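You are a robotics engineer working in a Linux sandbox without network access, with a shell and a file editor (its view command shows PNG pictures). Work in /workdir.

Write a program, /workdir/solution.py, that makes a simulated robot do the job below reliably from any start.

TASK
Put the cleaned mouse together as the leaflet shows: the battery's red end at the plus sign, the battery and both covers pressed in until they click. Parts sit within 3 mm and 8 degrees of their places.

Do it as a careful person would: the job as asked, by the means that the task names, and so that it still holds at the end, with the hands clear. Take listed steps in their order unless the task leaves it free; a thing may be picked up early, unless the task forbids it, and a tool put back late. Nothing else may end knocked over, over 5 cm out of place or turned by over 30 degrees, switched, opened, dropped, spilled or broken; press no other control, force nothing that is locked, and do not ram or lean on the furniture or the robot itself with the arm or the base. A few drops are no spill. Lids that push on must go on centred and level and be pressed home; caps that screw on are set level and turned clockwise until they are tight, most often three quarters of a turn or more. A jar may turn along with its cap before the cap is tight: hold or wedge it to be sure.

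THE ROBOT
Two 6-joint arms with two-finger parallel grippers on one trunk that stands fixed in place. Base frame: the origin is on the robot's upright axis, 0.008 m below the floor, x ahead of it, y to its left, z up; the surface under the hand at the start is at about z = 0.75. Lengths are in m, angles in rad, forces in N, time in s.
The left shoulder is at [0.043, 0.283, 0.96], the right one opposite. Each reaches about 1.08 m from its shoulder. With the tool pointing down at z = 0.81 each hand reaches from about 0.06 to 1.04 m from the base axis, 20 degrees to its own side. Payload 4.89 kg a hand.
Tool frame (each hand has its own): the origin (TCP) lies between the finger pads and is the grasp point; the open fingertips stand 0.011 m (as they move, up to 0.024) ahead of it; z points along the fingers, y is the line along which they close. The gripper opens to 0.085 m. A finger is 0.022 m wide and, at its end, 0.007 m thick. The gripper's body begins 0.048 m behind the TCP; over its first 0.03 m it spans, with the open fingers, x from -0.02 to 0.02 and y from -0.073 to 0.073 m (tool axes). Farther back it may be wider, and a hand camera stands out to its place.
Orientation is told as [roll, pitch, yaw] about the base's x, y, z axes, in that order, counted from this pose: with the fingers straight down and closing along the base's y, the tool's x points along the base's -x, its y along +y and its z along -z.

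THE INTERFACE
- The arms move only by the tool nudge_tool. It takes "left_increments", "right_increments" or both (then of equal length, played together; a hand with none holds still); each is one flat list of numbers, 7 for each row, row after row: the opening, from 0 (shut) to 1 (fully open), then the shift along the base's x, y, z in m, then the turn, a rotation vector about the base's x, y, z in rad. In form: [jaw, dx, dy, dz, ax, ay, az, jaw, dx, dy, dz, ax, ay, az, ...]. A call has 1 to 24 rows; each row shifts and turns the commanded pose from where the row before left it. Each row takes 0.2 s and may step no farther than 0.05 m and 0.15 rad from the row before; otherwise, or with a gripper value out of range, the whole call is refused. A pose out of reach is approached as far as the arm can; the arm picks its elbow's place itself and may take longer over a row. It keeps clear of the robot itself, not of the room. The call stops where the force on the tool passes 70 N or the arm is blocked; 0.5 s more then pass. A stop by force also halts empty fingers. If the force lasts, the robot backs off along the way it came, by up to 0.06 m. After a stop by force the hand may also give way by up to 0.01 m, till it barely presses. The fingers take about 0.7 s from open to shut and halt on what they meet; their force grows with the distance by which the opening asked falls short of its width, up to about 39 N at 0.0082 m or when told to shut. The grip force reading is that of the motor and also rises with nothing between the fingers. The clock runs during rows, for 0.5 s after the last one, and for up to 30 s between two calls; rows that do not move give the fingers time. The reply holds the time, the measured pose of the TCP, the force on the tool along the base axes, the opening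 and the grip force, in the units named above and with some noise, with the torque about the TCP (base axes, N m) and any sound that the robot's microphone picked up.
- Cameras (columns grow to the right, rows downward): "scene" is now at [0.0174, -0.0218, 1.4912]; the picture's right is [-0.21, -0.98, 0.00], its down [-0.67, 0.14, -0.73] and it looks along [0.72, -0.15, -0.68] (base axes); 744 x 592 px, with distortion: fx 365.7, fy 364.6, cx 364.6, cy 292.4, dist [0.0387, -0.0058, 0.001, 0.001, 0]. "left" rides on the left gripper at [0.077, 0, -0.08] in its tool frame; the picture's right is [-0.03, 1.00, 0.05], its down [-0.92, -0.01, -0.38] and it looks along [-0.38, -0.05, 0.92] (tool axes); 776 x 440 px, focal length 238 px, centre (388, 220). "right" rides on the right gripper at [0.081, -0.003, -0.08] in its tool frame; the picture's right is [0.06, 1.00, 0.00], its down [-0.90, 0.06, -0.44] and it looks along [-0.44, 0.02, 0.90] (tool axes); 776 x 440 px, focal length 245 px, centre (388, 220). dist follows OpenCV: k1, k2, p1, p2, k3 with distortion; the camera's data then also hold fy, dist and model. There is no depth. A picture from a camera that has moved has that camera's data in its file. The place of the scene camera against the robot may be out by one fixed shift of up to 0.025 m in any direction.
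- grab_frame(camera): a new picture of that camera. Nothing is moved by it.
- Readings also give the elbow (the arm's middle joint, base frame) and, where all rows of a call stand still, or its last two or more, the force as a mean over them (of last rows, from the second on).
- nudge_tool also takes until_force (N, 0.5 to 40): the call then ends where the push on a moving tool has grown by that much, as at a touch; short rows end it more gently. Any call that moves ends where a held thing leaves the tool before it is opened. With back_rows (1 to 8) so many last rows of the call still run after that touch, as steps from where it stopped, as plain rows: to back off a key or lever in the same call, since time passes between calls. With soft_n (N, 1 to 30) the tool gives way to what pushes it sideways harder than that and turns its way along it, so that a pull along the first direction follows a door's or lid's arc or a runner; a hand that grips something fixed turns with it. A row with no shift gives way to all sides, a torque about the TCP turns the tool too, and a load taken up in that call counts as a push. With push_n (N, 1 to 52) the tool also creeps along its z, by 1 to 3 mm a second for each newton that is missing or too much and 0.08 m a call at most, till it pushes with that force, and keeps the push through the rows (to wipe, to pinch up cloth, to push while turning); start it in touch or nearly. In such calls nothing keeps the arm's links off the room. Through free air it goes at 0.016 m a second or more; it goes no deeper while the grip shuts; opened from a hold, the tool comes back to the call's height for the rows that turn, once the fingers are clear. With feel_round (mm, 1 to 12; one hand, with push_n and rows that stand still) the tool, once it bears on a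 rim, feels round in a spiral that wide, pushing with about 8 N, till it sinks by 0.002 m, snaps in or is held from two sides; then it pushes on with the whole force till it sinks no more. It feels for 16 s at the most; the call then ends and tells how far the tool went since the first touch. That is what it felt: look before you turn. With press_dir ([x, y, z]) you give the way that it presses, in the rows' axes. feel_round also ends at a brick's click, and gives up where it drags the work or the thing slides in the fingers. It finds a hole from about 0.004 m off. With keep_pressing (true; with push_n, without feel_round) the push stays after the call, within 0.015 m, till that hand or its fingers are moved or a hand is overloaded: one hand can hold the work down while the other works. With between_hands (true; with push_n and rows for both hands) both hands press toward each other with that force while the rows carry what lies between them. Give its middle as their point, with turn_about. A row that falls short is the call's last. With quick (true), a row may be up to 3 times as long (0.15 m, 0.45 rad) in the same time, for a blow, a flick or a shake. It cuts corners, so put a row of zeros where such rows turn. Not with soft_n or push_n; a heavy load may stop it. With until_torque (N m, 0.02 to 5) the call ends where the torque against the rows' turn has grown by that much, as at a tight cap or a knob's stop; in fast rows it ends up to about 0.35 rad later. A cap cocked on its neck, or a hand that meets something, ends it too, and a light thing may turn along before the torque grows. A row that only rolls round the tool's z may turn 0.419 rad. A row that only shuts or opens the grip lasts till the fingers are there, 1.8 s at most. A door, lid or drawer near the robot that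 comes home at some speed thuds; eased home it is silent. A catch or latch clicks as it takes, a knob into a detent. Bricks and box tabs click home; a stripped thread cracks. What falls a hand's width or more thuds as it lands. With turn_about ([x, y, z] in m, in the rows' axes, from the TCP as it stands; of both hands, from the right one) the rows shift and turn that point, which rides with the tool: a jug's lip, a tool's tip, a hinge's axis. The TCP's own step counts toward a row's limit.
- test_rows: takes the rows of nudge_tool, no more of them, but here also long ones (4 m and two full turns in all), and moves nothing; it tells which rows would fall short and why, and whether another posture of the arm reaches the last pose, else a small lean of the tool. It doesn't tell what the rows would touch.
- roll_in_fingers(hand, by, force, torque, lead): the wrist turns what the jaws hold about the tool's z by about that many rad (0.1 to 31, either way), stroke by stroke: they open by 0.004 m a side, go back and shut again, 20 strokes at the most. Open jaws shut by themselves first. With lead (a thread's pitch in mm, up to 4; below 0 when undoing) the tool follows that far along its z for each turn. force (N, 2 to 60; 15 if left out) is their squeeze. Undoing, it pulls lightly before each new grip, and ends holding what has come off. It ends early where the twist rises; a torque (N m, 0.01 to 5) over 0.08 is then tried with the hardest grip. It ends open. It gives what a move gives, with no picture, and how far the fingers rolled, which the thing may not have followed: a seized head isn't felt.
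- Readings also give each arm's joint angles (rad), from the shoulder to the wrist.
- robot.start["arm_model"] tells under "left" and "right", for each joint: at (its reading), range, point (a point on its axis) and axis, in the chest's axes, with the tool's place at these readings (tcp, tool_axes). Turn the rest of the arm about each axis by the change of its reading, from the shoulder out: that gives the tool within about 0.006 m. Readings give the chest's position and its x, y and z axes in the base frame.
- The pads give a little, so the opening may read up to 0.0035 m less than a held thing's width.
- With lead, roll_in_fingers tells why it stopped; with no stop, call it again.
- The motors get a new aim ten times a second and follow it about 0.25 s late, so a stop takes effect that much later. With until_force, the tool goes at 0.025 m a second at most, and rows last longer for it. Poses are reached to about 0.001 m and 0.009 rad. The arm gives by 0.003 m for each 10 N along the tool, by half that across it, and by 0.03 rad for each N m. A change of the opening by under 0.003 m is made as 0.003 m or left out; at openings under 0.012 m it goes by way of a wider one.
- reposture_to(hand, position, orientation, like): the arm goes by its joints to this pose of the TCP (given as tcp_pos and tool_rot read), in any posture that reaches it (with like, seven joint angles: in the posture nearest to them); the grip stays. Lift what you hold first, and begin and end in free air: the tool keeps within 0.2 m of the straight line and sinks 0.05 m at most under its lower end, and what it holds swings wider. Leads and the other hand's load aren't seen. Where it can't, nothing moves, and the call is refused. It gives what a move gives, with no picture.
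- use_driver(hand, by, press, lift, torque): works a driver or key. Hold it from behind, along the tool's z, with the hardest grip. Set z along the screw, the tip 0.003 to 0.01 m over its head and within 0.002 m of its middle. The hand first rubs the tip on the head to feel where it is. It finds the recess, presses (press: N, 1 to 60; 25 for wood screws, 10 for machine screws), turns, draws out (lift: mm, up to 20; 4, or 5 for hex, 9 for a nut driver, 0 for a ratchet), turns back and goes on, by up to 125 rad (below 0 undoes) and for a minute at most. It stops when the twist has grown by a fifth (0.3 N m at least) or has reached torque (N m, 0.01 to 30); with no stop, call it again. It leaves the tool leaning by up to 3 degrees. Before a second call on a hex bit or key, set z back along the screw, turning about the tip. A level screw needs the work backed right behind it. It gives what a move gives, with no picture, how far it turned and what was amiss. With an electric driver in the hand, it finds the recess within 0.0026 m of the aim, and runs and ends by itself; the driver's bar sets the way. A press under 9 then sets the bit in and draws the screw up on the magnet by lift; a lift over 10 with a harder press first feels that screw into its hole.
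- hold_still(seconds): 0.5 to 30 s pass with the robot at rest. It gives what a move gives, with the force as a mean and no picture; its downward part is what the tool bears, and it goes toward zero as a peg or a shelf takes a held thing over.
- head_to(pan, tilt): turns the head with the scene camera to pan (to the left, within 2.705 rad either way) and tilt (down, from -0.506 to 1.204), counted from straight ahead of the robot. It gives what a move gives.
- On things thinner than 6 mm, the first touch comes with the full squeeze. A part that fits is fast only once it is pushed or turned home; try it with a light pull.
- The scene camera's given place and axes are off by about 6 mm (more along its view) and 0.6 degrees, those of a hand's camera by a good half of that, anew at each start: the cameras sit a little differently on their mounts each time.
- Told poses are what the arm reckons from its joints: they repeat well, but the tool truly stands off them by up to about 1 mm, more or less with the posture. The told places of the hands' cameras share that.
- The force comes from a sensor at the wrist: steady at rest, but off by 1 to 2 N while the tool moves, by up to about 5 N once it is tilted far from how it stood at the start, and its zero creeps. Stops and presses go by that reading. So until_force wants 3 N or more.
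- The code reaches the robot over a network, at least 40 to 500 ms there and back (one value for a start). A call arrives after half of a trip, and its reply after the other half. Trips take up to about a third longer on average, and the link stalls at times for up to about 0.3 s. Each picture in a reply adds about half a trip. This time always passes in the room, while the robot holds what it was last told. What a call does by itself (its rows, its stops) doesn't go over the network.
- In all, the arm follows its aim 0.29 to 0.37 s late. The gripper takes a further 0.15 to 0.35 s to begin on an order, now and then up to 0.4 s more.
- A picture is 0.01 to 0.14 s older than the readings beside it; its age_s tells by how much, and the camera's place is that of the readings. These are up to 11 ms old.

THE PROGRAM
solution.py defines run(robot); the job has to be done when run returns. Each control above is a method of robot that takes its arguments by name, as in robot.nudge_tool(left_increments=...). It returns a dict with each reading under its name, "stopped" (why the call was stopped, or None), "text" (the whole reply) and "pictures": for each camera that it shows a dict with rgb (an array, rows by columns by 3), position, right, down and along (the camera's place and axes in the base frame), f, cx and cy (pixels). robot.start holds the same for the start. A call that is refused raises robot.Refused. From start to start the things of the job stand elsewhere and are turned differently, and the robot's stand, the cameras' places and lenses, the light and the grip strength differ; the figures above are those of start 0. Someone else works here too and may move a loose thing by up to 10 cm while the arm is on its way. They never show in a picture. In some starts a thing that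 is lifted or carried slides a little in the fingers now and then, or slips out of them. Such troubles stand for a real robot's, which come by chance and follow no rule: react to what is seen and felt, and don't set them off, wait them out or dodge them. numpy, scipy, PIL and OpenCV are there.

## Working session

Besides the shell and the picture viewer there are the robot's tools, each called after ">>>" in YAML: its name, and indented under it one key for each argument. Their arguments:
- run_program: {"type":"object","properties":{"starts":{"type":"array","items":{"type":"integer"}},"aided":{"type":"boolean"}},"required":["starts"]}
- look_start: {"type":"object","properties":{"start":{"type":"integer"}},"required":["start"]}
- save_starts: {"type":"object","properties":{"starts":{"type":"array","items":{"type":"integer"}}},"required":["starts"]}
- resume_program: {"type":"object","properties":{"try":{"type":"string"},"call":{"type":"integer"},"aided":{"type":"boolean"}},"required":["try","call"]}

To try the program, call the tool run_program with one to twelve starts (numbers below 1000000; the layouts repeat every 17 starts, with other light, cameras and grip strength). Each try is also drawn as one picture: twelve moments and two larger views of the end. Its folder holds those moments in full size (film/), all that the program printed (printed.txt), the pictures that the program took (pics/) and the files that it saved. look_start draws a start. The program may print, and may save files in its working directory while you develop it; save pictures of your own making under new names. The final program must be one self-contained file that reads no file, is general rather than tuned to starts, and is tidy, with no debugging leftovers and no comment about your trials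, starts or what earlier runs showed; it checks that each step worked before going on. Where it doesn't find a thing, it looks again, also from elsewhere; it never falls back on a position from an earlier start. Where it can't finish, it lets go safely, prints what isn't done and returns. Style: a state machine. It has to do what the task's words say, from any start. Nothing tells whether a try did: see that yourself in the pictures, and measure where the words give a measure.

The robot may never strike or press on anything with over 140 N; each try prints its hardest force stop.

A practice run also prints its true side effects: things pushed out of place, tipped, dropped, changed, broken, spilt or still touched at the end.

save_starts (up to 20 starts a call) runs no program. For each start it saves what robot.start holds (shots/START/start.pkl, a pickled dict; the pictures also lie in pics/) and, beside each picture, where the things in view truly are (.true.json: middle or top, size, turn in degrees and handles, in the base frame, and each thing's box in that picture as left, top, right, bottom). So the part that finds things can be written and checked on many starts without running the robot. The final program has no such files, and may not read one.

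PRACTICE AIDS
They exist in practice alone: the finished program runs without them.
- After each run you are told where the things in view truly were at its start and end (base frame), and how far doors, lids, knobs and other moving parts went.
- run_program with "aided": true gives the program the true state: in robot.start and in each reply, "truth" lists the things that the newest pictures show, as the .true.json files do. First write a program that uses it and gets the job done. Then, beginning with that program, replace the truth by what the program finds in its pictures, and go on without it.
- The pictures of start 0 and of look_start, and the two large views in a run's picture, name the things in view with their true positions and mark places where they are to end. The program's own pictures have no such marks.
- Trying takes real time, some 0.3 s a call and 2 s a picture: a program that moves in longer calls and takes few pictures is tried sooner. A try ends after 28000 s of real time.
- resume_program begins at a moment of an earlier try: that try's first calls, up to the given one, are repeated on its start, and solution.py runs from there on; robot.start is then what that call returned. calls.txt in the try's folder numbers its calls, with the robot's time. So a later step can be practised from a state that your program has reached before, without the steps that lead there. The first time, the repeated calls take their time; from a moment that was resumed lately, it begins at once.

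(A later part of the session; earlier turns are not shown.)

View /workdir/view/a.png

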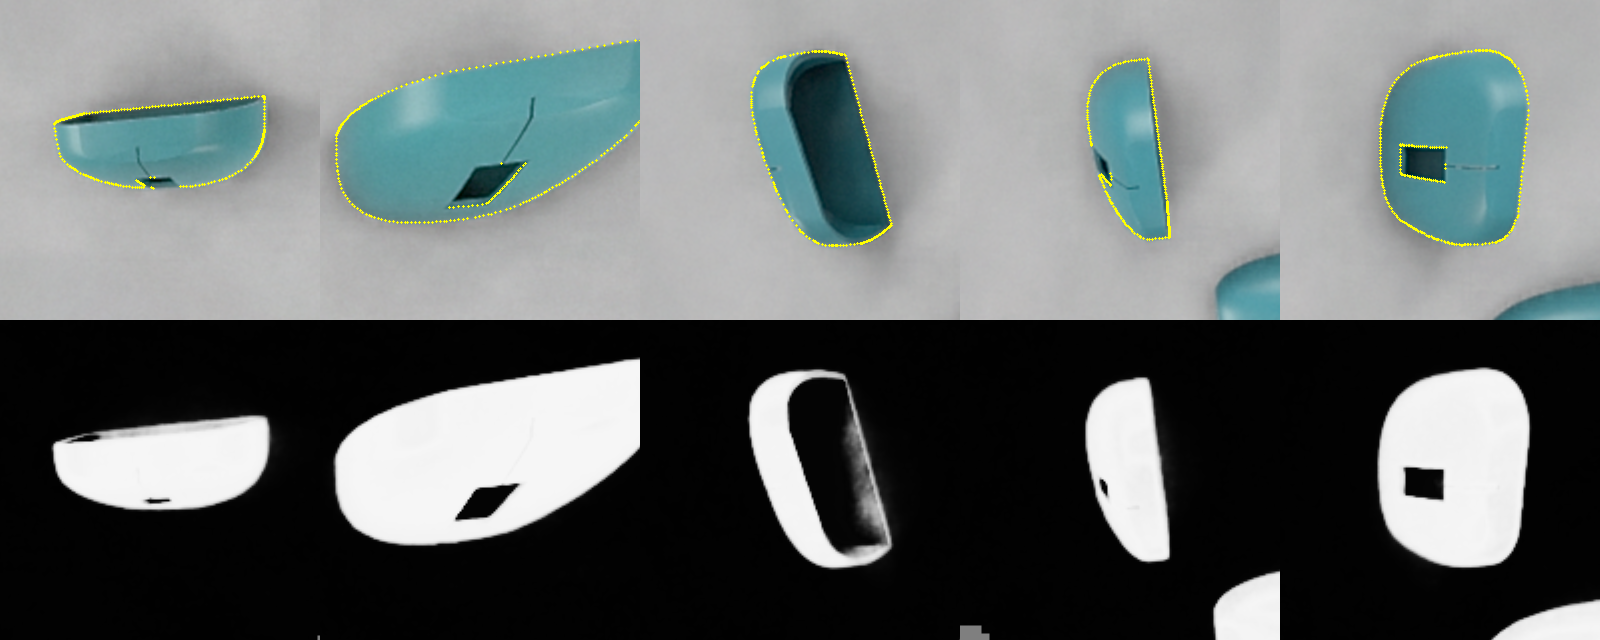

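```bash
cd /workdir && for n in 15 16; do grep -m2 mount runs/014_start$n/printed.txt; awk '/PICK receiver/{f=1} /PRESS receiver/{f=0} f' runs/014_start$n/printed.txt | grep -v -E "^[A-Z]" | cut -c1-130; done; echo; grep -h -A3 "^INSERT receiver" runs/01[24]*/printed.txt | grep height | tr -d '\n'; echo; grep -h inspect runs/014*/printed.txt | awk '{for(i=1;i<=NF;i++) if($i=="sup") print $2,$(i+1)}' | sort -k1,1 -k2,2n | awk '{if(c[$1]++<4) printf "%s %s; ",$1,$2}'; echo;  grep -h "load sup" runs/014*/printed.txt | sort -k3,3n | head -12
```

```text
    mount [-4.6 -0.1 -2.2 -3.1 -2.5 -1. ] scale 1.0459 table 0.7324 err [-0.4 -0.   0. ] yaw 0 (true tilt 0)
    mount [ 4.2 -1.6  2.9 -4.3  0.3 -6. ] scale 1.0459 table 0.7324 err [-0.7  0.3 -1.2] yaw 0 (true tilt 0)
    load sup 0.94 d [ 0.   0.2  0.1 -0.1 -0.4  0.3] gap 6.6 err [ 0.4 -0.1  0.1] yaw -0 (true tilt 2)
    find base [729.  45. 749.] tilt 1 n 3 sup 0.83 err [-0.  -0.4  0. ] yaw 0 (true tilt 0) 1.7s
    inspect circuit board sup 0.79 [-0.1 -0.1  0.3] ang 0.4 seat err [-0.2 -0.2 -0.3] yaw 0 (true tilt 0)
    inspect scroll wheel sup 0.87 [-0.2 -0.3  0.3] ang 0.8 seat err [-0.6 -0.  -0.2] yaw 0 (true tilt 10)
    inspect battery sup 0.93 [0.7 0.  0.5] ang 0.3 seat err [ 0.  -0.8 -0.2] yaw 0 (true tilt 15)
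    load sup 0.95 d [-0.   0.   0.1 -0.2 -0.3  0. ] gap 6.6 err [ 0.2 -0.  -0.2] yaw -0 (true tilt 1)
    plan receiver left cost 0.2 SEAT w 6.7 open 6.6 tilt 1/1 tip [-0.1  0.2 13.1] goal [709.  22. 736.] 0.0s
    load sup 0.92 d [   1.2    0.     6.8    0.  -514.6    0. ] gap 6.6 err [ 0.3  6.4 -7.9] yaw 0 (true tilt 0)
      #183 [706.5  -1.2 778.8] F [-0.7  0.8  0.6] gap 6.6 stopped in row 11 (left hand): the force on the tool changed | 
    height 5.4
    load sup 0.92 d [-0.  -0.1 -0.2 -0.1  0.6 -0.4] gap 6.6 err [ 0.7  9.6 -3.6] yaw 1 (true tilt 30)
    find base [729.  45. 749.] tilt 1 n 3 sup 0.85 err [-0.   0.2 -0.3] yaw -0 (true tilt 0) 2.6s
    inspect circuit board sup 0.75 [-0.1 -0.2  0.3] ang 0.5 seat err [ 0.   0.3 -0.6] yaw -0 (true tilt 0)
    inspect scroll wheel sup 0.84 [-0.1 -0.2  0.2] ang 0.6 seat err [-0.3  0.5 -0.5] yaw -0 (true tilt 10)
    inspect battery sup 0.94 [0.7 0.1 0.5] ang 0.6 seat err [-0.1 -1.2 -0.5] yaw -0 (true tilt 15)
    load sup 0.32 d [ -1.   -0.1  -1.3  -0.2 338.4  -0.3] gap 6.6 err [-0.1  2.4 -4.9] yaw 0 (true tilt 1)
    plan receiver left cost 1.2 SEAT w 6.7 open 6.6 tilt 1/10 tip [-3.4 -0.  18.1] goal [709.  23. 735.] 0.0s
    load sup 1.00 d [   0.8    0.1    3.1    0.1 -198.3    0.3] gap 6.6 err [ 0.5  6.8 -8.2] yaw 1 (true tilt 10)
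      #202 [706.7   5.6 781.6] F [-0.4  0.6  0.1] gap 6.6 stopped in row 12 (left hand): the force on the tool changed | 
    height 4.0
    load sup 0.92 d [-0.   0.1 -0.1  0.2 -0.   0.4] gap 6.6 err [ 0.8  7.1 -6.2] yaw 1 (true tilt 22)
    find base [729.  45. 749.] tilt 0 n 3 sup 0.81 err [-0.4 -0.6 -0.2] yaw -0 (true tilt 0) 2.4s
    inspect circuit board sup 0.76 [-0.1 -0.1  0.3] ang 0.5 seat err [-0.3  0.5 -0.5] yaw -0 (true tilt 0)
    inspect scroll wheel sup 0.81 [-0.1 -0.3  0.2] ang 0.4 seat err [-0.7 -0.3 -0.4] yaw -0 (true tilt 10)
    inspect battery sup 0.93 [0.7 0.  0.5] ang 0.5 seat err [-0.6 -1.  -0.4] yaw -0 (true tilt 15)
    load sup 0.98 d [ -1.8   0.   -7.7  -0.1 342.8   0.1] gap 6.6 err [-0.2 -0.3  0.2] yaw 0 (true tilt 0)
    plan receiver left cost 0.3 SEAT w 6.7 open 6.6 tilt 0/2 tip [ 0.4  0.2 13.7] goal [709.  23. 735.] 0.0s
    load sup 0.69 d [0.  0.1 0.1 0.  0.1 0.1] gap 6.6 err [ 0.1 -0.3 -0.4] yaw -0 (true tilt 2)
      #217 [710.1  22.4 773.3] F [-0.6  0.4  1.1] gap 6.6 stopped in row 17 (left hand): the force on the tool changed | 
    height -0.1
    mount [ 1.7 -0.4 -5.  -6.4 -7.2  1.3] scale 1.0613 table 0.7510 err [-0.2 -0.6 -0.3] yaw -0 (true tilt 0)
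    mount [-1.4  3.4 -2.9  1.3 -1.5 -0.2] scale 1.0613 table 0.7510 err [ 0.5 -0.9  0. ] yaw -1 (true tilt 0)
    load sup 0.93 d [-0.   0.3 -0.   0.3 -0.   0.5] gap 7.3 err [ 0.1 -0.  -0. ] yaw -0 (true tilt 1)
    find base [725. -92. 768.] tilt 0 n 3 sup 0.84 err [-0.1 -0.2 -0.2] yaw 0 (true tilt 0) 2.5s
    inspect circuit board sup 0.81 [-0.2 -0.   0.5] ang 0.2 seat err [-0.3 -0.3  0.4] yaw 0 (true tilt 0)
    inspect scroll wheel sup 0.80 [-0.6  0.1  0.4] ang 0.6 seat err [ 0.5  0.  -0.4] yaw 0 (true tilt 11)
    inspect battery sup 0.89 [ 0.5 -0.   0.5] ang 0.5 seat err [ 0.1 -1.5 -0.2] yaw 0 (true tilt 2)
    load sup 0.94 d [-0.   0.   0.   0.1 -0.1  0.1] gap 6.7 err [-0.3  0.2 -0.4] yaw -0 (true tilt 1)
    plan receiver right cost 0.2 SEAT w 6.8 open 6.7 tilt 0/0 tip [-0.2 -0.3 13.2] goal [ 709. -118.  754.] 0.0s
    load sup 0.93 d [   1.1   -0.     7.7   -0.  -421.2   -0.1] gap 6.7 err [-0.6 -5.7 -9.1] yaw -0 (true tilt 1)
      #205 [708.2 -97.4 799.7] F [-0.4 -0.8  1.6] gap 6.7 stopped in row 11 (right hand): the force on the tool change | 
    height 4.8
    load sup 0.00 d [ 0. -0.  0. -0.  0.  0.] gap 6.7 err [ 0.1 -8.7 -5.6] yaw -0 (true tilt 24)
    find base [725. -92. 768.] tilt 0 n 3 sup 0.84 err [-0.2 -0.3 -0.2] yaw 0 (true tilt 0) 2.5s
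    inspect circuit board sup 0.83 [-0.3  0.   0.6] ang 0.4 seat err [-0.4 -0.4  0.3] yaw 0 (true tilt 0)
    inspect scroll wheel sup 0.82 [-0.7  0.1  0.5] ang 0.9 seat err [ 0.4 -0.1 -0.4] yaw 0 (true tilt 11)
    inspect battery sup 0.90 [ 0.5 -0.   0.6] ang 0.4 seat err [-0.  -0.6 -0.2] yaw 0 (true tilt 2)
    load sup 0.98 d [ -2.   -0.1  -6.6   0.  413.3  -0.2] gap 6.7 err [ 0.1  0.3 -0.9] yaw 0 (true tilt 0)
    plan receiver right cost 0.2 SEAT w 6.8 open 6.7 tilt 0/0 tip [ 1.   0.2 14.4] goal [ 709. -118.  754.] 0.0s
    load sup 0.89 d [0.  0.1 0.3 0.  0.  0.1] gap 6.7 err [ 0.6 -1.7 -2.2] yaw -0 (true tilt 1)
      #225 [ 707.1 -116.7  791.6] F [ 1.4 -0.1  0.9] gap 6.7 stopped in row 18 (right hand): the force on the tool change | 
    height -1.6

    height 0.4    height -0.2    height 0.2    height 0.0    height 0.6    height -0.2    height 0.5    height -0.0    height -0.1    height -0.7    height -0.1    height -0.1    height -0.0    height 5.4    height 4.0    height -0.1    height 4.8    height -1.6    height -0.0    height -0.4
battery 0.82; battery 0.83; battery 0.84; battery 0.85; button 0.85; button 0.87; button 0.88; button 0.88; circuit 0.73; circuit 0.73; circuit 0.73; circuit 0.74; palm 0.85; palm 0.89; palm 0.89; palm 0.90; scroll 0.72; scroll 0.72; scroll 0.75; scroll 0.77; 
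    load sup 0.00 d [ 0. -0.  0. -0.  0.  0.] gap 6.7 err [ 0.1 -8.7 -5.6] yaw -0 (true tilt 24)
    load sup 0.32 d [ -1.   -0.1  -1.3  -0.2 338.4  -0.3] gap 6.6 err [-0.1  2.4 -4.9] yaw 0 (true tilt 1)
    load sup 0.59 d [ 0.   0.   0.1 -0.3 -1.  -0.1] gap 17.3 err [-0.2 -0.1 -0.3] yaw 0 (true tilt 0)
    load sup 0.61 d [ 0.   0.1  0.1 -0.   0.   0.2] gap 5.6 err [-0.1  0.4 -0.1] yaw 1 (true tilt 22)
    load sup 0.61 d [ 0.1 -0.1  0.4 -0.   0.8  0.8] gap 13.1 err [ 0.6  0.8 -0.2] yaw 0 (true tilt 0)
    load sup 0.66 d [ 0.1  0.1 -0.3 -0.  -1.  -2. ] gap 13.1 err [ 0.4 -0.8  0.5] yaw -0 (true tilt 0)
    load sup 0.66 d [ 0.1 -0.  -0.1 -0.2 -1.7  0.5] gap 17.6 err [0.4 0.5 0.7] yaw 0 (true tilt 0)
    load sup 0.66 d [-0.  -0.   0.7 -0.4 -0.9  2.7] gap 9.2 err [-0.1  0.5 -0.7] yaw 0 (true tilt 0)
    load sup 0.66 d [-0.1  0.  -0.  -0.4  1.7  0.6] gap 17.6 err [-0.1  0.3  1.2] yaw -0 (true tilt 0)
    load sup 0.66 d [-0.1 -0.   0.2  0.  -0.5 -2.1] gap 13.1 err [-0.2  0.2 -0.4] yaw -0 (true tilt 0)
    load sup 0.67 d [-0.  -0.3  0.  -0.1 -0.1 -0.4] gap 5.9 err [ 0.4 -0.2 -0.3] yaw -0 (true tilt 0)
    load sup 0.67 d [-0.1 -0.  -0.4  0.8 -0.9 -0.4] gap 19.5 err [-0.3 -0.6 -0.4] yaw -1 (true tilt 0)
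```

```bash
cd /workdir && ls && wc -l src/* dev/*.py && cat build.sh
```

```text
build.sh
dev
pics
runs
shots
solution.py
src
start0
view
   261 src/a_geom.py
   271 src/b_models.py
   349 src/c_vision.py
   190 src/d_robot.py
   129 src/e_scene.py
   208 src/f_plan.py
   395 src/g_job.py
     9 dev/around.py
    19 dev/brief.py
    47 dev/cal0.py
     4 dev/data.py
     3 dev/ed.py
    17 dev/ex1.py
    21 dev/ex2.py
    28 dev/ex3.py
    50 dev/ex4.py
    91 dev/fake.py
    14 dev/fitfinger.py
    81 dev/fitmodel.py
    61 dev/hook.py
    94 dev/lib0.py
    20 dev/lint.py
    18 dev/pics.py
    68 dev/pmodels.py
    20 dev/probe.py
    80 dev/refit.py
    25 dev/replay.py
    17 dev/sheet.py
    56 dev/stats0.py
    12 dev/t_cal.py
    15 dev/t_close.py
    10 dev/t_ov.py
    18 dev/t_survey.py
     9 dev/t_x.py
    13 dev/truths.py
    27 dev/vlog.py
    25 dev/vt.py
  2775 total
#!/bin/bash
# ./build.sh [dev]
cd /workdir
cat src/a_geom.py src/b_models.py src/c_vision.py src/d_robot.py src/e_scene.py src/f_plan.py src/g_job.py > solution.py
[ "$1" = dev ] && cat dev/hook.py >> solution.py
python3 -c "import solution" && wc -l solution.py; rm -rf __pycache__
python3 dev/lint.py solution.py
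```

```bash
cd /workdir && cat src/a_geom* src/b_models*
```

```text
"""Puts the wireless mouse together: board, wheel, battery, receiver, button cover, palm cover.

Every thing has a small 3D model. The models are fitted to the hand cameras' pictures to find
the things, to see how a part sits in the fingers, and to check each part in its seat.
"""
import collections
import copy
import enum
import functools
import itertools
import re
import typing

import cv2
import numpy as np
from scipy import ndimage
from scipy.spatial import ConvexHull
from scipy.spatial.transform import Rotation

MM = 0.001
X, Y, Z = np.eye(3)
TOOL_DOWN = np.diag([-1.0, 1.0, -1.0])
FULL_GAP = 0.085
TABLE_HEIGHT = 0.75  # roughly; the true height is measured
STEEPEST_TILT = 1.1


# ---------------------------------------------------------------------------------------------
# Geometry
# ---------------------------------------------------------------------------------------------

def unit(v):
    return v / np.maximum(np.linalg.norm(v, axis=-1, keepdims=True), 1e-12)


def length(v):
    return np.linalg.norm(v, axis=-1)


def wrap(angle):
    return (angle + np.pi) % (2 * np.pi) - np.pi


def turn(vector):
    return Rotation.from_rotvec(vector).as_matrix()


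def turn_vector(matrix):
    return Rotation.from_matrix(matrix).as_rotvec()


def angle_between(a, b):
    return np.arccos(np.clip(unit(a) @ unit(b), -1, 1))


def turn_onto(a, b):
    """The smallest rotation that takes direction a to direction b."""
    axis = np.cross(unit(a), unit(b))
    if length(axis) < 1e-9:
        axis = np.cross(a, X if abs(unit(a)[0]) < 0.9 else Y)
    return turn(unit(axis) * angle_between(a, b))


def in_front(points, margin=0.0):
    """Whether points lie over the stretch of table that the arms can work on."""
    return (np.abs(points[..., :2] - [0.82, 0]) < np.add([0.34, 0.75], margin)).all(-1)


class Pose:
    """A rigid transform, or an array of them: rotation R, then shift p."""

    def __init__(self, R=np.eye(3), p=(0, 0, 0)):
        self.R, self.p = np.array(R, float), np.array(p, float)

    def __matmul__(self, other):
        return Pose(self.R @ other.R, (self.R @ other.p[..., None])[..., 0] + self.p)

    def __getitem__(self, index):
        return Pose(self.R[index], self.p[index])

    @staticmethod
    def stack(poses):
        return Pose([pose.R for pose in poses], [pose.p for pose in poses])

    def __call__(self, points):
        return np.asarray(points) @ self.R.T + self.p

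    def local(self, points):
        return (np.asarray(points) - self.p) @ self.R

    def inverse(self):
        return Pose(self.R.T, -self.p @ self.R)

    def shifted(self, by):
        return Pose(self.R, self.p + by)

    def step_to(self, other):
        """Shift and rotation vector, in the outer axes, that lead to the other pose."""
        return np.r_[other.p - self.p, turn_vector(other.R @ self.R.T)]

    def stepped(self, step):
        return Pose(turn(step[3:6]) @ self.R, self.p + step[:3])


class Shape:
    """A union of convex solids, each given as (corners in mm, colour)."""

    def __init__(self, solids):
        self.solids = solids
        self.colours = np.array([colour for _, colour in solids])
        self.corners = np.vstack([corners for corners, _ in solids]) * MM
        self.planes, self.bounds = [], []
        ends, sides, triangles, first = [], [], [], 0
        for number, (corners, _) in enumerate(solids):
            hull = ConvexHull(np.asarray(corners) * MM)
            _, distinct = np.unique(hull.equations.round(6) + 0.0, axis=0, return_index=True)
            self.planes.append(hull.equations[distinct])
            self.bounds.append((hull.min_bound, hull.max_bound))
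            normals = hull.equations[:, :3]
            face, k = np.nonzero(hull.neighbors > np.arange(len(normals))[:, None])
            pairs = np.stack([normals[face], normals[hull.neighbors[face, k]]], 1)
            bent = (pairs[:, 0] * pairs[:, 1]).sum(1) < 1 - 1e-7
            pair_ends = np.c_[hull.simplices[face, (k + 1) % 3], hull.simplices[face, (k + 2) % 3]]
            ends.append(first + pair_ends[bent])
            sides.append(pairs[bent])
            triangles.append((first + hull.simplices, normals, np.full(len(normals), number)))
            first += len(corners)
        self.ends, self.sides = np.vstack(ends), np.vstack(sides)
        self.sharp = (self.sides[:, 0] * self.sides[:, 1]).sum(1) < 0.8
        self.triangles = [np.concatenate(column) for column in zip(*triangles)]
        self.middle = (self.corners.min(0) + self.corners.max(0)) / 2
        self.radius = length(self.corners - self.middle).max()
        self._skins = {}

    def wire(self):
        """The corners, and points along the sharp edges."""
        edge, part = self.along_edges(self.sharp, 2 * MM)
        start, end = self.corners[self.ends[edge].T]
        return np.vstack([self.corners, start + (end - start) * part[:, None]])

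    def cast(self, origin, rays):
        """Nearness (one over the ray's parameter, 0 for a miss) and colour of each first hit."""
        nearness, colour = np.zeros(len(rays), np.float32), np.zeros(len(rays), int)
        rays = np.ascontiguousarray(rays.T, np.float32)
        for planes, paint in zip(self.planes, self.colours):
            height = planes[:, :3] @ origin + planes[:, 3] + 1e-12
            facing = height > 0
            if not facing.any():
                continue
            slopes = (-planes[:, :3] / height[:, None]).astype(np.float32)
            enter = (slopes[facing] @ rays).min(0)
            hit = (enter > nearness) & (enter > (slopes[~facing] @ rays).max(0))
            nearness[hit], colour[hit] = enter[hit], paint
        return nearness, colour

    def distance(self, points, reach):
        """A lower bound of each point's signed distance, capped at reach."""
        result = np.full(len(points), reach)
        for planes, (low, high) in zip(self.planes, self.bounds):
            boxed = np.maximum(low - points, points - high).max(1)
            near = np.flatnonzero(boxed < result)
            if len(near):
                outside = (points[near] @ planes[:, :3].T + planes[:, 3]).max(1)
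                result[near] = np.minimum(result[near], np.maximum(outside, boxed[near]))
        return result

    def skin(self, count):
        """Points spread evenly over the outside: places, normals, colours, area of each."""
        if count not in self._skins:
            corners, normals, solid = self.triangles
            a, b, c = self.corners[corners].transpose(1, 0, 2)
            area = np.cumsum(length(np.cross(b - a, c - a)) / 2)
            steps = np.arange(count) + 0.5
            pick = np.searchsorted(area, steps / count * area[-1])
            u, v = np.sqrt(steps * 0.7548777 % 1)[:, None], (steps * 0.5698403 % 1)[:, None]
            points = a[pick] * (1 - u) + b[pick] * u * (1 - v) + c[pick] * u * v
            bare = self.distance(points + 0.02 * MM * normals[pick], MM) > 0
            self._skins[count] = (points[bare], normals[pick][bare],
                                  self.colours[solid[pick]][bare], area[-1] / count)
        return self._skins[count]

    def along_edges(self, chosen, spacing):
        """Even samples along the chosen edges: each one's edge and its fraction of that edge."""
        chosen = np.flatnonzero(chosen)
        lengths = length(np.subtract(*self.corners[self.ends[chosen].T]))
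        total = np.cumsum(lengths)
        marks = np.arange(spacing / 2, lengths.sum() - 1e-9, spacing)
        which = np.searchsorted(total, marks)
        return chosen[which], 1 - (total[which] - marks) / lengths[which]


class Body:
    """A shape with a pose and a size factor."""

    def __init__(self, shape, pose, scale=1.0):
        self.shape, self.pose, self.scale = shape, pose, scale

    def at(self, pose):
        return Body(self.shape, pose, self.scale)

    def world(self, points):
        return self.pose(np.asarray(points) * self.scale)

    @property
    def middle(self):
        return self.world(self.shape.middle)

    @property
    def radius(self):
        return self.shape.radius * self.scale

    def corners(self):
        return self.world(self.shape.corners)

    @property
    def bottom(self):
        return self.corners[:, 2].min()

    @property
    def top(self):
        return self.corners[:, 2].max()

    def distance(self, points, reach):
        result = np.full(len(points), reach)
        near = length(points - self.middle) < self.radius + reach
        if near.any():
            local = self.pose.local(points[near]) / self.scale
            result[near] = self.shape.distance(local, reach / self.scale) * self.scale
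        return result

    def clearance(self, others, reach):
        """The gap to the nearest of other bodies, capped at reach; below zero where they overlap."""
        gap, corners = reach, self.corners
        for other in others:
            low = np.maximum(corners.min(0), other.corners.min(0)) - reach
            high = np.minimum(corners.max(0), other.corners.max(0)) + reach
            for a, b in ((self, other), (other, self)) if (low < high).all() else ():
                points = a.world(a.shape.wire)
                points = points[((points > low) & (points < high)).all(1)]
                gap = b.distance(points, reach).min(initial=gap)
        return gap


def cast(bodies, origin, rays):
    """Index of the body (-1 for none) and colour that each unit ray meets first."""
    nearness = np.zeros(len(rays))
    owner, colour = np.full(len(rays), -1), np.zeros(len(rays), int)
    for index, body in enumerate(bodies):
        offset = body.middle - origin
        near = np.flatnonzero(offset @ offset - (rays @ offset) ** 2 < body.radius ** 2)
        if len(near):
            met, paint = body.shape.cast(body.pose.local(origin) / body.scale,
                                         rays[near] @ body.pose.R / body.scale)
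            first = met > nearness[near]
            hit = near[first]
            nearness[hit], owner[hit], colour[hit] = met[first], index, paint[first]
    return owner, colour


# ---------------------------------------------------------------------------------------------
# Models, in mm at nominal size. The mouse's x points to its front and its z points up.
# ---------------------------------------------------------------------------------------------

MAT, BLACK, GREY, WHITE, RED, ORANGE, GREEN, TEAL, INK, WOOD, STEEL, UNSURE = range(12)
PAINTS, SPREADS = np.hsplit(np.array([
    # red, green and blue as multiples of the mat's; spreads of log brightness, red and blue
    [0.90, 0.90, 0.90, 0.16, 0.030, 0.030],
    [0.28, 0.28, 0.28, 0.42, 0.090, 0.060],
    [0.70, 0.70, 0.70, 0.40, 0.050, 0.050],
    [1.35, 1.30, 1.22, 0.32, 0.045, 0.040],
    [1.25, 0.47, 0.44, 0.35, 0.220, 0.170],
    [1.33, 0.71, 0.29, 0.35, 0.150, 0.230],
    [0.32, 0.61, 0.38, 0.35, 0.200, 0.110],
    [0.38, 0.78, 0.80, 0.35, 0.210, 0.080],
    [0.26, 0.53, 0.52, 0.25, 0.160, 0.080],
    [1.10, 0.97, 0.78, 0.30, 0.035, 0.065],
    [0.58, 0.58, 0.57, 0.20, 0.035, 0.035],
    [0.90, 0.90, 0.90, 1.00, 1.000, 1.000]], np.float32), 2)


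def box(x0, x1, y0, y1, z0, z1):
    return np.array(list(itertools.product((x0, x1), (y0, y1), (z0, z1))), float)


def lathe(profile, axis, centre=(0, 0, 0), sides=16):
    """Corners of a solid of revolution, from (height, radius) pairs along an axis."""
    angles = np.arange(sides) * 2 * np.pi / sides
    rings = [np.c_[np.full(sides, h), r * np.cos(angles), r * np.sin(angles)] for h, r in profile]
    return np.roll(np.vstack(rings), axis, 1) + centre


def mirrored(corners, colour):
    return [(corners, colour), (corners * [1, -1, 1], colour)]


def base_shape():
    half = np.array([(-58.15, 13.1), (-54.55, 18.85), (-49.0, 22.95), (-38.8, 26.6), (-22.75, 28.8),
                     (4.8, 29.2), (22.75, 28.75), (46.2, 24.45), (54.1, 19.65), (58.2, 13.2)])
    outline = np.vstack([half, half[::-1] * [1, -1]])
    inward = unit(np.roll(outline, -1, 0) - outline)[:, ::-1] * [1, -1]
    mitre = inward + np.roll(inward, 1, 0)
    mitre /= (mitre * inward).sum(1)[:, None]
    rings = np.array([np.c_[outline + mitre * inset, np.full(len(outline), z)]
                      for inset, z in [(1.95, 0), (0, 3.1), (0, 9.9), (3.1, 13), (4.4, 13), (4.4, 0)]])
    floor = 3.0
    printed = (floor, 3.5)
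    solids = [(rings[:, [i - 1, i]].reshape(-1, 3), BLACK) for i in range(len(outline))]
    solids += [(np.vstack([rings[-1], rings[-1] + [0, 0, floor]]), BLACK),
               (box(2, 10, -25, 25, 0, 13.2), BLACK)]
    solids += mirrored(lathe([(floor, 1.67), (8, 1.67)], 2, (19.05, 12, 0), 8), UNSURE)
    solids += mirrored(lathe([(8, 1.67), (9.95, 0.75)], 2, (19.05, 12, 0), 12), GREY)
    for side in (1, -1):
        for heights, colour in (((floor, 11.75), BLACK), ((11.75, 11.8), GREY)):
            socket = [box(-8.12, 8.12, side * 2.67, side * 4.4, *heights),
                      box(side * 6.39, side * 8.12, -4.39, 4.39, *heights)]
            solids += [(wall + [-23.5, 16, 0], colour) for wall in socket]
        solids += [(box(side * 24.6, side * 27.6, -5, 5, floor, 14.6) + [-25, -4, 0], UNSURE)]
        for flank in (1, -1):
            clip = box(-2.4, 2.4, -1, 1, floor, 12.5) + [-25 + side * 17.7, -4 + flank * 8.4, 0]
            letter = [(-24.58 + side * 3.42 + flank * spread + edge, y, z) for z in printed
                      for spread, y in ((2.41, -7.03), (0.2, -0.82)) for edge in (-0.62, 0.62)]
            solids += [(clip, BLACK), (np.array(letter), WHITE)]
    plus = [(box(-a, a, -b, b, *printed) + [-7.1, -3.32, 0], RED) for a, b in ((4.63, 1.04), (1.04, 4.63))]
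    return Shape([*solids, *plus, (box(-45.95, -39.75, -4.82, -3.2, *printed), WHITE)])


def board_shape():
    solids = [(box(-17, 17, -18, 18, 0, 2), GREEN), (box(-15.45, -7.5, -5, 5, 2, 4.05), BLACK)]
    solids += mirrored(lathe([(-0.01, 2), (2.01, 2)], 2, (-11, 12, 0), 8), UNSURE)
    solids += mirrored(box(2.15, 14.85, 10.55, 16.15, 2, 8.5), BLACK)
    solids += mirrored(box(10.6, 12.6, 12.05, 14.8, 8.5, 9.4), RED)
    solids += mirrored(box(-0.45, 8.55, 5.6, 9.2, 2, 16.4), WHITE)
    prong = [(2.4, 16.4), (4.5, 16.4), (4.5, 21.3), (3.8, 21.3), (2.4, 20.05)]
    for side in (1, -1):
        corners = [(4.05 + side * x, y, z) for x, z in prong for y in (5.6, 9.2)]
        solids += mirrored(np.array(corners), WHITE)
    return Shape(solids)


def wheel_shape():
    tyre = lathe([(-3.5, 9.4), (-1.95, 11), (1.95, 11), (3.5, 9.4)], 1, sides=32)
    return Shape([(tyre, ORANGE), *mirrored(lathe([(3.5, 3), (5, 3)], 1), WHITE),
                  *mirrored(lathe([(5, 2), (9.5, 2)], 1), WHITE)])


def battery_shape():
    return Shape([(lathe([(-24.9, 6.45), (-24.35, 7), (8.05, 7)], 0, sides=32), WHITE),
                  (lathe([(8.05, 7), (22.95, 7), (23.5, 6.45)], 0, sides=32), RED),
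                  (lathe([(23.5, 5.5), (25.05, 2.6)], 0), UNSURE),
                  (lathe([(-24.95, 5.5), (-24.9, 5.5)], 0), UNSURE)])


def receiver_shape():
    cap = [box(-7.1, 7.1, -2.65, 2.65, 12.6, 19.85), box(-6.55, 6.55, -3.2, 3.2, 12.6, 19.85),
           box(-6.55, 6.55, -2.65, 2.65, 12.05, 20.4)]
    return Shape([(np.vstack(cap), BLACK), (box(-6, 6, -2.25, 2.25, 0, 12.05), STEEL)])


def dome(sections):
    """Corners of a cover, from (x, height) pairs."""
    angles = np.linspace(0, np.pi, 25)
    across = np.r_[1, np.sign(np.cos(angles)) * np.abs(np.cos(angles)) ** 0.755, -1]
    rings = []
    for x, height in sections:
        half_width = 28.75 * (1 - abs(x / 59.5) ** 3.2) ** (1 / 3.2)
        up = np.r_[0, 4.85 + (height - 4.85) * np.abs(np.sin(angles)) ** 0.755, 0]
        rings.append(np.c_[np.full(len(up), x), half_width * across, up])
    return np.vstack(rings)


def button_cover_shape():
    sections = [(6.1, 26.65), (14, 25.25), (22.7, 23.2), (30, 21.1), (38, 18.4),
                (45.3, 15.6), (50, 13.55), (53.5, 11.85), (56, 10.55), (57.9, 9.5)]
    slot = [(x, y, height + z) for x, height in sections[2:6] for y in (-4.6, 4.6) for z in (-0.25, 0.03)]
    return Shape([(dome(sections), TEAL), (np.array(slot), BLACK)])


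def palm_cover_shape():
    sections = [(-57.95, 11.5), (-56, 13.95), (-53, 17.0), (-49, 20.0), (-44, 22.45),
                (-38, 24.35), (-30, 26.25), (-22, 27.45), (-13, 28.0), (-4, 27.85), (5.7, 26.75)]
    return Shape([(dome(sections), TEAL)])


def rest_shape():
    return Shape([(box(-98, 98, -40, 40, 0, 16), WOOD)])


def leaflet_shape():
    """The leaflet's stand, facing along -x, with the two large drawings of the finished mouse."""
    def on_page(x, z, proud):
        return np.c_[np.multiply(z, 0.53) - proud, np.negative(x), z]

    angles = np.arange(20) * np.pi / 10
    across, up = (np.sign(wave) * np.abs(wave) ** 0.7 for wave in (np.cos(angles), np.sin(angles)))
    ovals = [(58 * across - 2, 48 + 27 * up - 14 * across), (61 * across + 133, 42 + 27 * up)]
    stand = np.vstack([box(0, 192, -211, 211, 0, 0), on_page([-211, 211], [265, 265], 0)])
    drawings = [np.vstack([on_page(x, z, 0), on_page(x, z, 0.3)]) for x, z in ovals]
    return Shape([(stand, WHITE), *zip(drawings, (INK, TEAL))])


def tip_reach(gap):
    """How far the fingertips stand ahead of the TCP at an opening."""
    return np.sqrt(0.0575 ** 2 - (gap / 2 - 0.0055) ** 2) - 0.0333


@functools.lru_cache(maxsize=None)
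def gripper_shape(gap_in_tenths):
    """The gripper with its camera and wrist, in the tool's frame; the opening is in 0.1 mm."""
    face = gap_in_tenths / 20
    tip = tip_reach(gap_in_tenths * MM / 10) / MM

    def link(half_width, *joints):
        return np.vstack([lathe([(-half_width, 7), (half_width, 7)], 0, (0, y, z), 8)
                          for y, z in joints])

    knuckle, elbow = (face + 7.5, tip - 44.5), (face + 25.5, tip - 51)
    return Shape([*mirrored(box(-11, 11, face, face + 0.5, tip - 37.5, tip), BLACK),
                  *mirrored(box(-11.2, 11.2, face + 0.2, face + 7.5, tip - 37.5, tip + 0.01), UNSURE),
                  *mirrored(box(-8, 8, face + 7.5, face + 13, tip - 44, tip - 12), UNSURE),
                  *mirrored(link(19, knuckle, (13.2, -77.5)), UNSURE),
                  *mirrored(link(14, knuckle, elbow, (55 + face / 6, -64 - face * 0.55)), UNSURE),
                  (np.vstack([box(-20, 20, -24, 24, -53, -52), box(-38, 38, -42, 42, -200, -85)]), UNSURE),
                  (lathe([(-300, 62), (-180, 62)], 2, sides=8), UNSURE),
                  (box(55, 110, -26, 26, -120, -66), UNSURE)])


def gripper(pose, gap):
    return Body(gripper_shape(round(max(gap, 0) * 10 / MM)), pose)


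def spins(axis, count):
    return turn(np.outer(np.arange(count) * 2 * np.pi / count, axis))


class Pinch(typing.NamedTuple):
    """A way to take a thing: where, along which axis, how wide it is there, how deep the tips go."""
    point: tuple
    axis: np.ndarray
    width: float
    depths: tuple
    cost: float = 0.0


class Kind:
    """What is known about a thing before it is seen."""

    def __init__(self, name, shape, colour, pinches=(), seat=(0, 0, 0), round_about=None,
                 reversible=False, lies_flat=False, lead=0.0, proud=2.0, stand_off=0.0, press=None):
        self.name, self.shape, self.colour, self.pinches = name, shape, colour, pinches
        self.seat, self.press = np.multiply(seat, MM), press
        self.lead = lead * MM  # the height over its seat at which it is still free
        self.proud = proud * MM  # the most that it stands over its seat once it has gone in
        self.stand_off = stand_off * MM  # how far behind its seat it comes down, to miss its neighbour
        self.round_about, self.reversible, self.lies_flat = round_about, reversible, lies_flat
        points, normals, colours, _ = shape.skin(3000)
        patch = points[(colours == colour) & (normals[:, 2] > (0 if lies_flat else -2))]
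        self.heart = patch.mean(0)  # the middle of the colour that it is known by
        self.patch_area = ConvexHull(patch, qhull_options="QJ").area / 4

    @functools.lru_cache(maxsize=None)
    def twins(self, count=180):
        """The turns that leave it looking and fitting the same."""
        rolls = spins(Z, 1) if self.round_about is None else spins(self.round_about, count)
        return np.vstack([flip @ rolls for flip in spins(Z, 2 if self.reversible else 1)])

    @functools.lru_cache(maxsize=None)
    def squeezed(self, axis, share):
        """The shape, brought down to a share of its size along one axis."""
        middle, stretch = self.shape.middle / MM, np.where(np.arange(3) == axis, share, 1)
        return Shape([(middle + (corners - middle) * stretch, colour) for corners, colour in self.shape.solids])

    def nearest_twin(self, rotation, wanted):
        return rotation @ self.twins()[np.einsum("ij,nij->n", rotation.T @ wanted, self.twins()).argmax()]

    def angle(self, a, b):
        """The angle between two orientations, twins counting as one."""
        return np.arccos(np.clip(((self.nearest_twin(a, b) * b).sum() - 1) / 2, -1, 1))

    def uprightest(self, pose):
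        return Pose(self.nearest_twin(pose.R, np.outer(Z, Z) + 1e-3 * pose.R), pose.p)


class Press(typing.NamedTuple):
    """How a part is pressed home: the fingertips' middle over it, and their opening."""
    point: tuple
    gap: float


REST = Kind("parts rest", rest_shape(), WOOD, reversible=True, lies_flat=True)
LEAFLET = Kind("leaflet", leaflet_shape(), INK, lies_flat=True)
BASE = Kind("base", base_shape(), BLACK, lies_flat=True, pinches=[
    Pinch((0, 0, 6.5), Y, 58.3, (4.5, 3)), Pinch((-15, 0, 6.5), Y, 58, (4.5,), 1),
    Pinch((15, 0, 6.5), Y, 58, (4.5,), 1)])
BOARD = Kind("circuit board", board_shape(), GREEN, seat=(30.05, 0, 3), lead=11, pinches=[
    Pinch((4.05, 0, 17), Y, 18.4, (5.5, 3)), Pinch((4.05, 0, 17), X, 9, (5.5, 3), 0.5),
    Pinch((0, 0, 2), Y, 36, (4, 1.3), 2), Pinch((0, 0, 2), X, 34, (4, 1.3), 2)])
WHEEL = Kind("scroll wheel", wheel_shape(), ORANGE, seat=(34.1, 0, 21.4), lead=8, round_about=Y,
             reversible=True, pinches=[
    Pinch((0, 0, 7), Y, 7, (2.7,)), Pinch((0, 0, 0), X, 22, (4.5, 3), 0.5),
    Pinch((0, 0, 0), Y, 19, (4,), 2)])
BATTERY = Kind("battery", battery_shape(), RED, seat=(-25, -4, 10), lead=13, proud=6.5, round_about=X,
               press=Press((0, 0), 0), pinches=[
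    Pinch((0, 0, 0), Y, 14, (4, 2.5)), Pinch((-13, 0, 0), Y, 14, (4,), 1.5),
    Pinch((13, 0, 0), Y, 14, (4,), 1.5), Pinch((0, 0, 0), X, 50, (5, 3.5), 2)])
RECEIVER = Kind("receiver", receiver_shape(), BLACK, seat=(-23.5, 16, 3), lead=11, proud=4, reversible=True,
                press=Press((0, 0), 0), pinches=[
    Pinch((0, 0, 16.2), Y, 6.4, (3.5, 2)), Pinch((0, 0, 16.2), X, 14.2, (3.5, 2, 1), 0.3)])
BUTTON_COVER = Kind("button cover", button_cover_shape(), TEAL, seat=(0, 0, 10), lead=9, proud=3.5,
                    press=Press((39, 0), 16), pinches=[
    Pinch((15, 0, 4.5), Y, 57.4, (3.2, 1.5)), Pinch((32, 0, 7.5), X, 51.8, (5, 2), 2)])
PALM_COVER = Kind("palm cover", palm_cover_shape(), TEAL, seat=(0, 0, 10), lead=9, proud=3.5,
                  stand_off=4, press=Press((-33, 0), 0), pinches=[
    Pinch((-12, 0, 4.5), Y, 57.5, (3.2, 1.5)), Pinch((-26.1, 0, 7.5), X, 63.7, (5, 2), 2)])
PARTS = [BOARD, WHEEL, BATTERY, RECEIVER, BUTTON_COVER, PALM_COVER]  # in the leaflet's order
COVERS = [BUTTON_COVER, PALM_COVER]
CLICKING = [BATTERY, *COVERS]


@functools.lru_cache(maxsize=None)
def base_with(parts):
    """The base as it looks with some parts in their seats."""
    solids = [(corners + part.seat / MM, colour) for part in (BASE, *parts)
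              for corners, colour in part.shape.solids]
    covers = [part for part in parts if part in COVERS]
    for cover in covers:
        rim = cover.shape.corners[cover.shape.corners[:, 2] == 0] * 0.96 / MM
        solids.append((np.vstack([rim + 2.9 * Z, rim + 10.1 * Z]), BLACK))  # the hollow that it hides
    return Kind(BASE.name, Shape(solids), TEAL if covers else BLACK, lies_flat=True)
```

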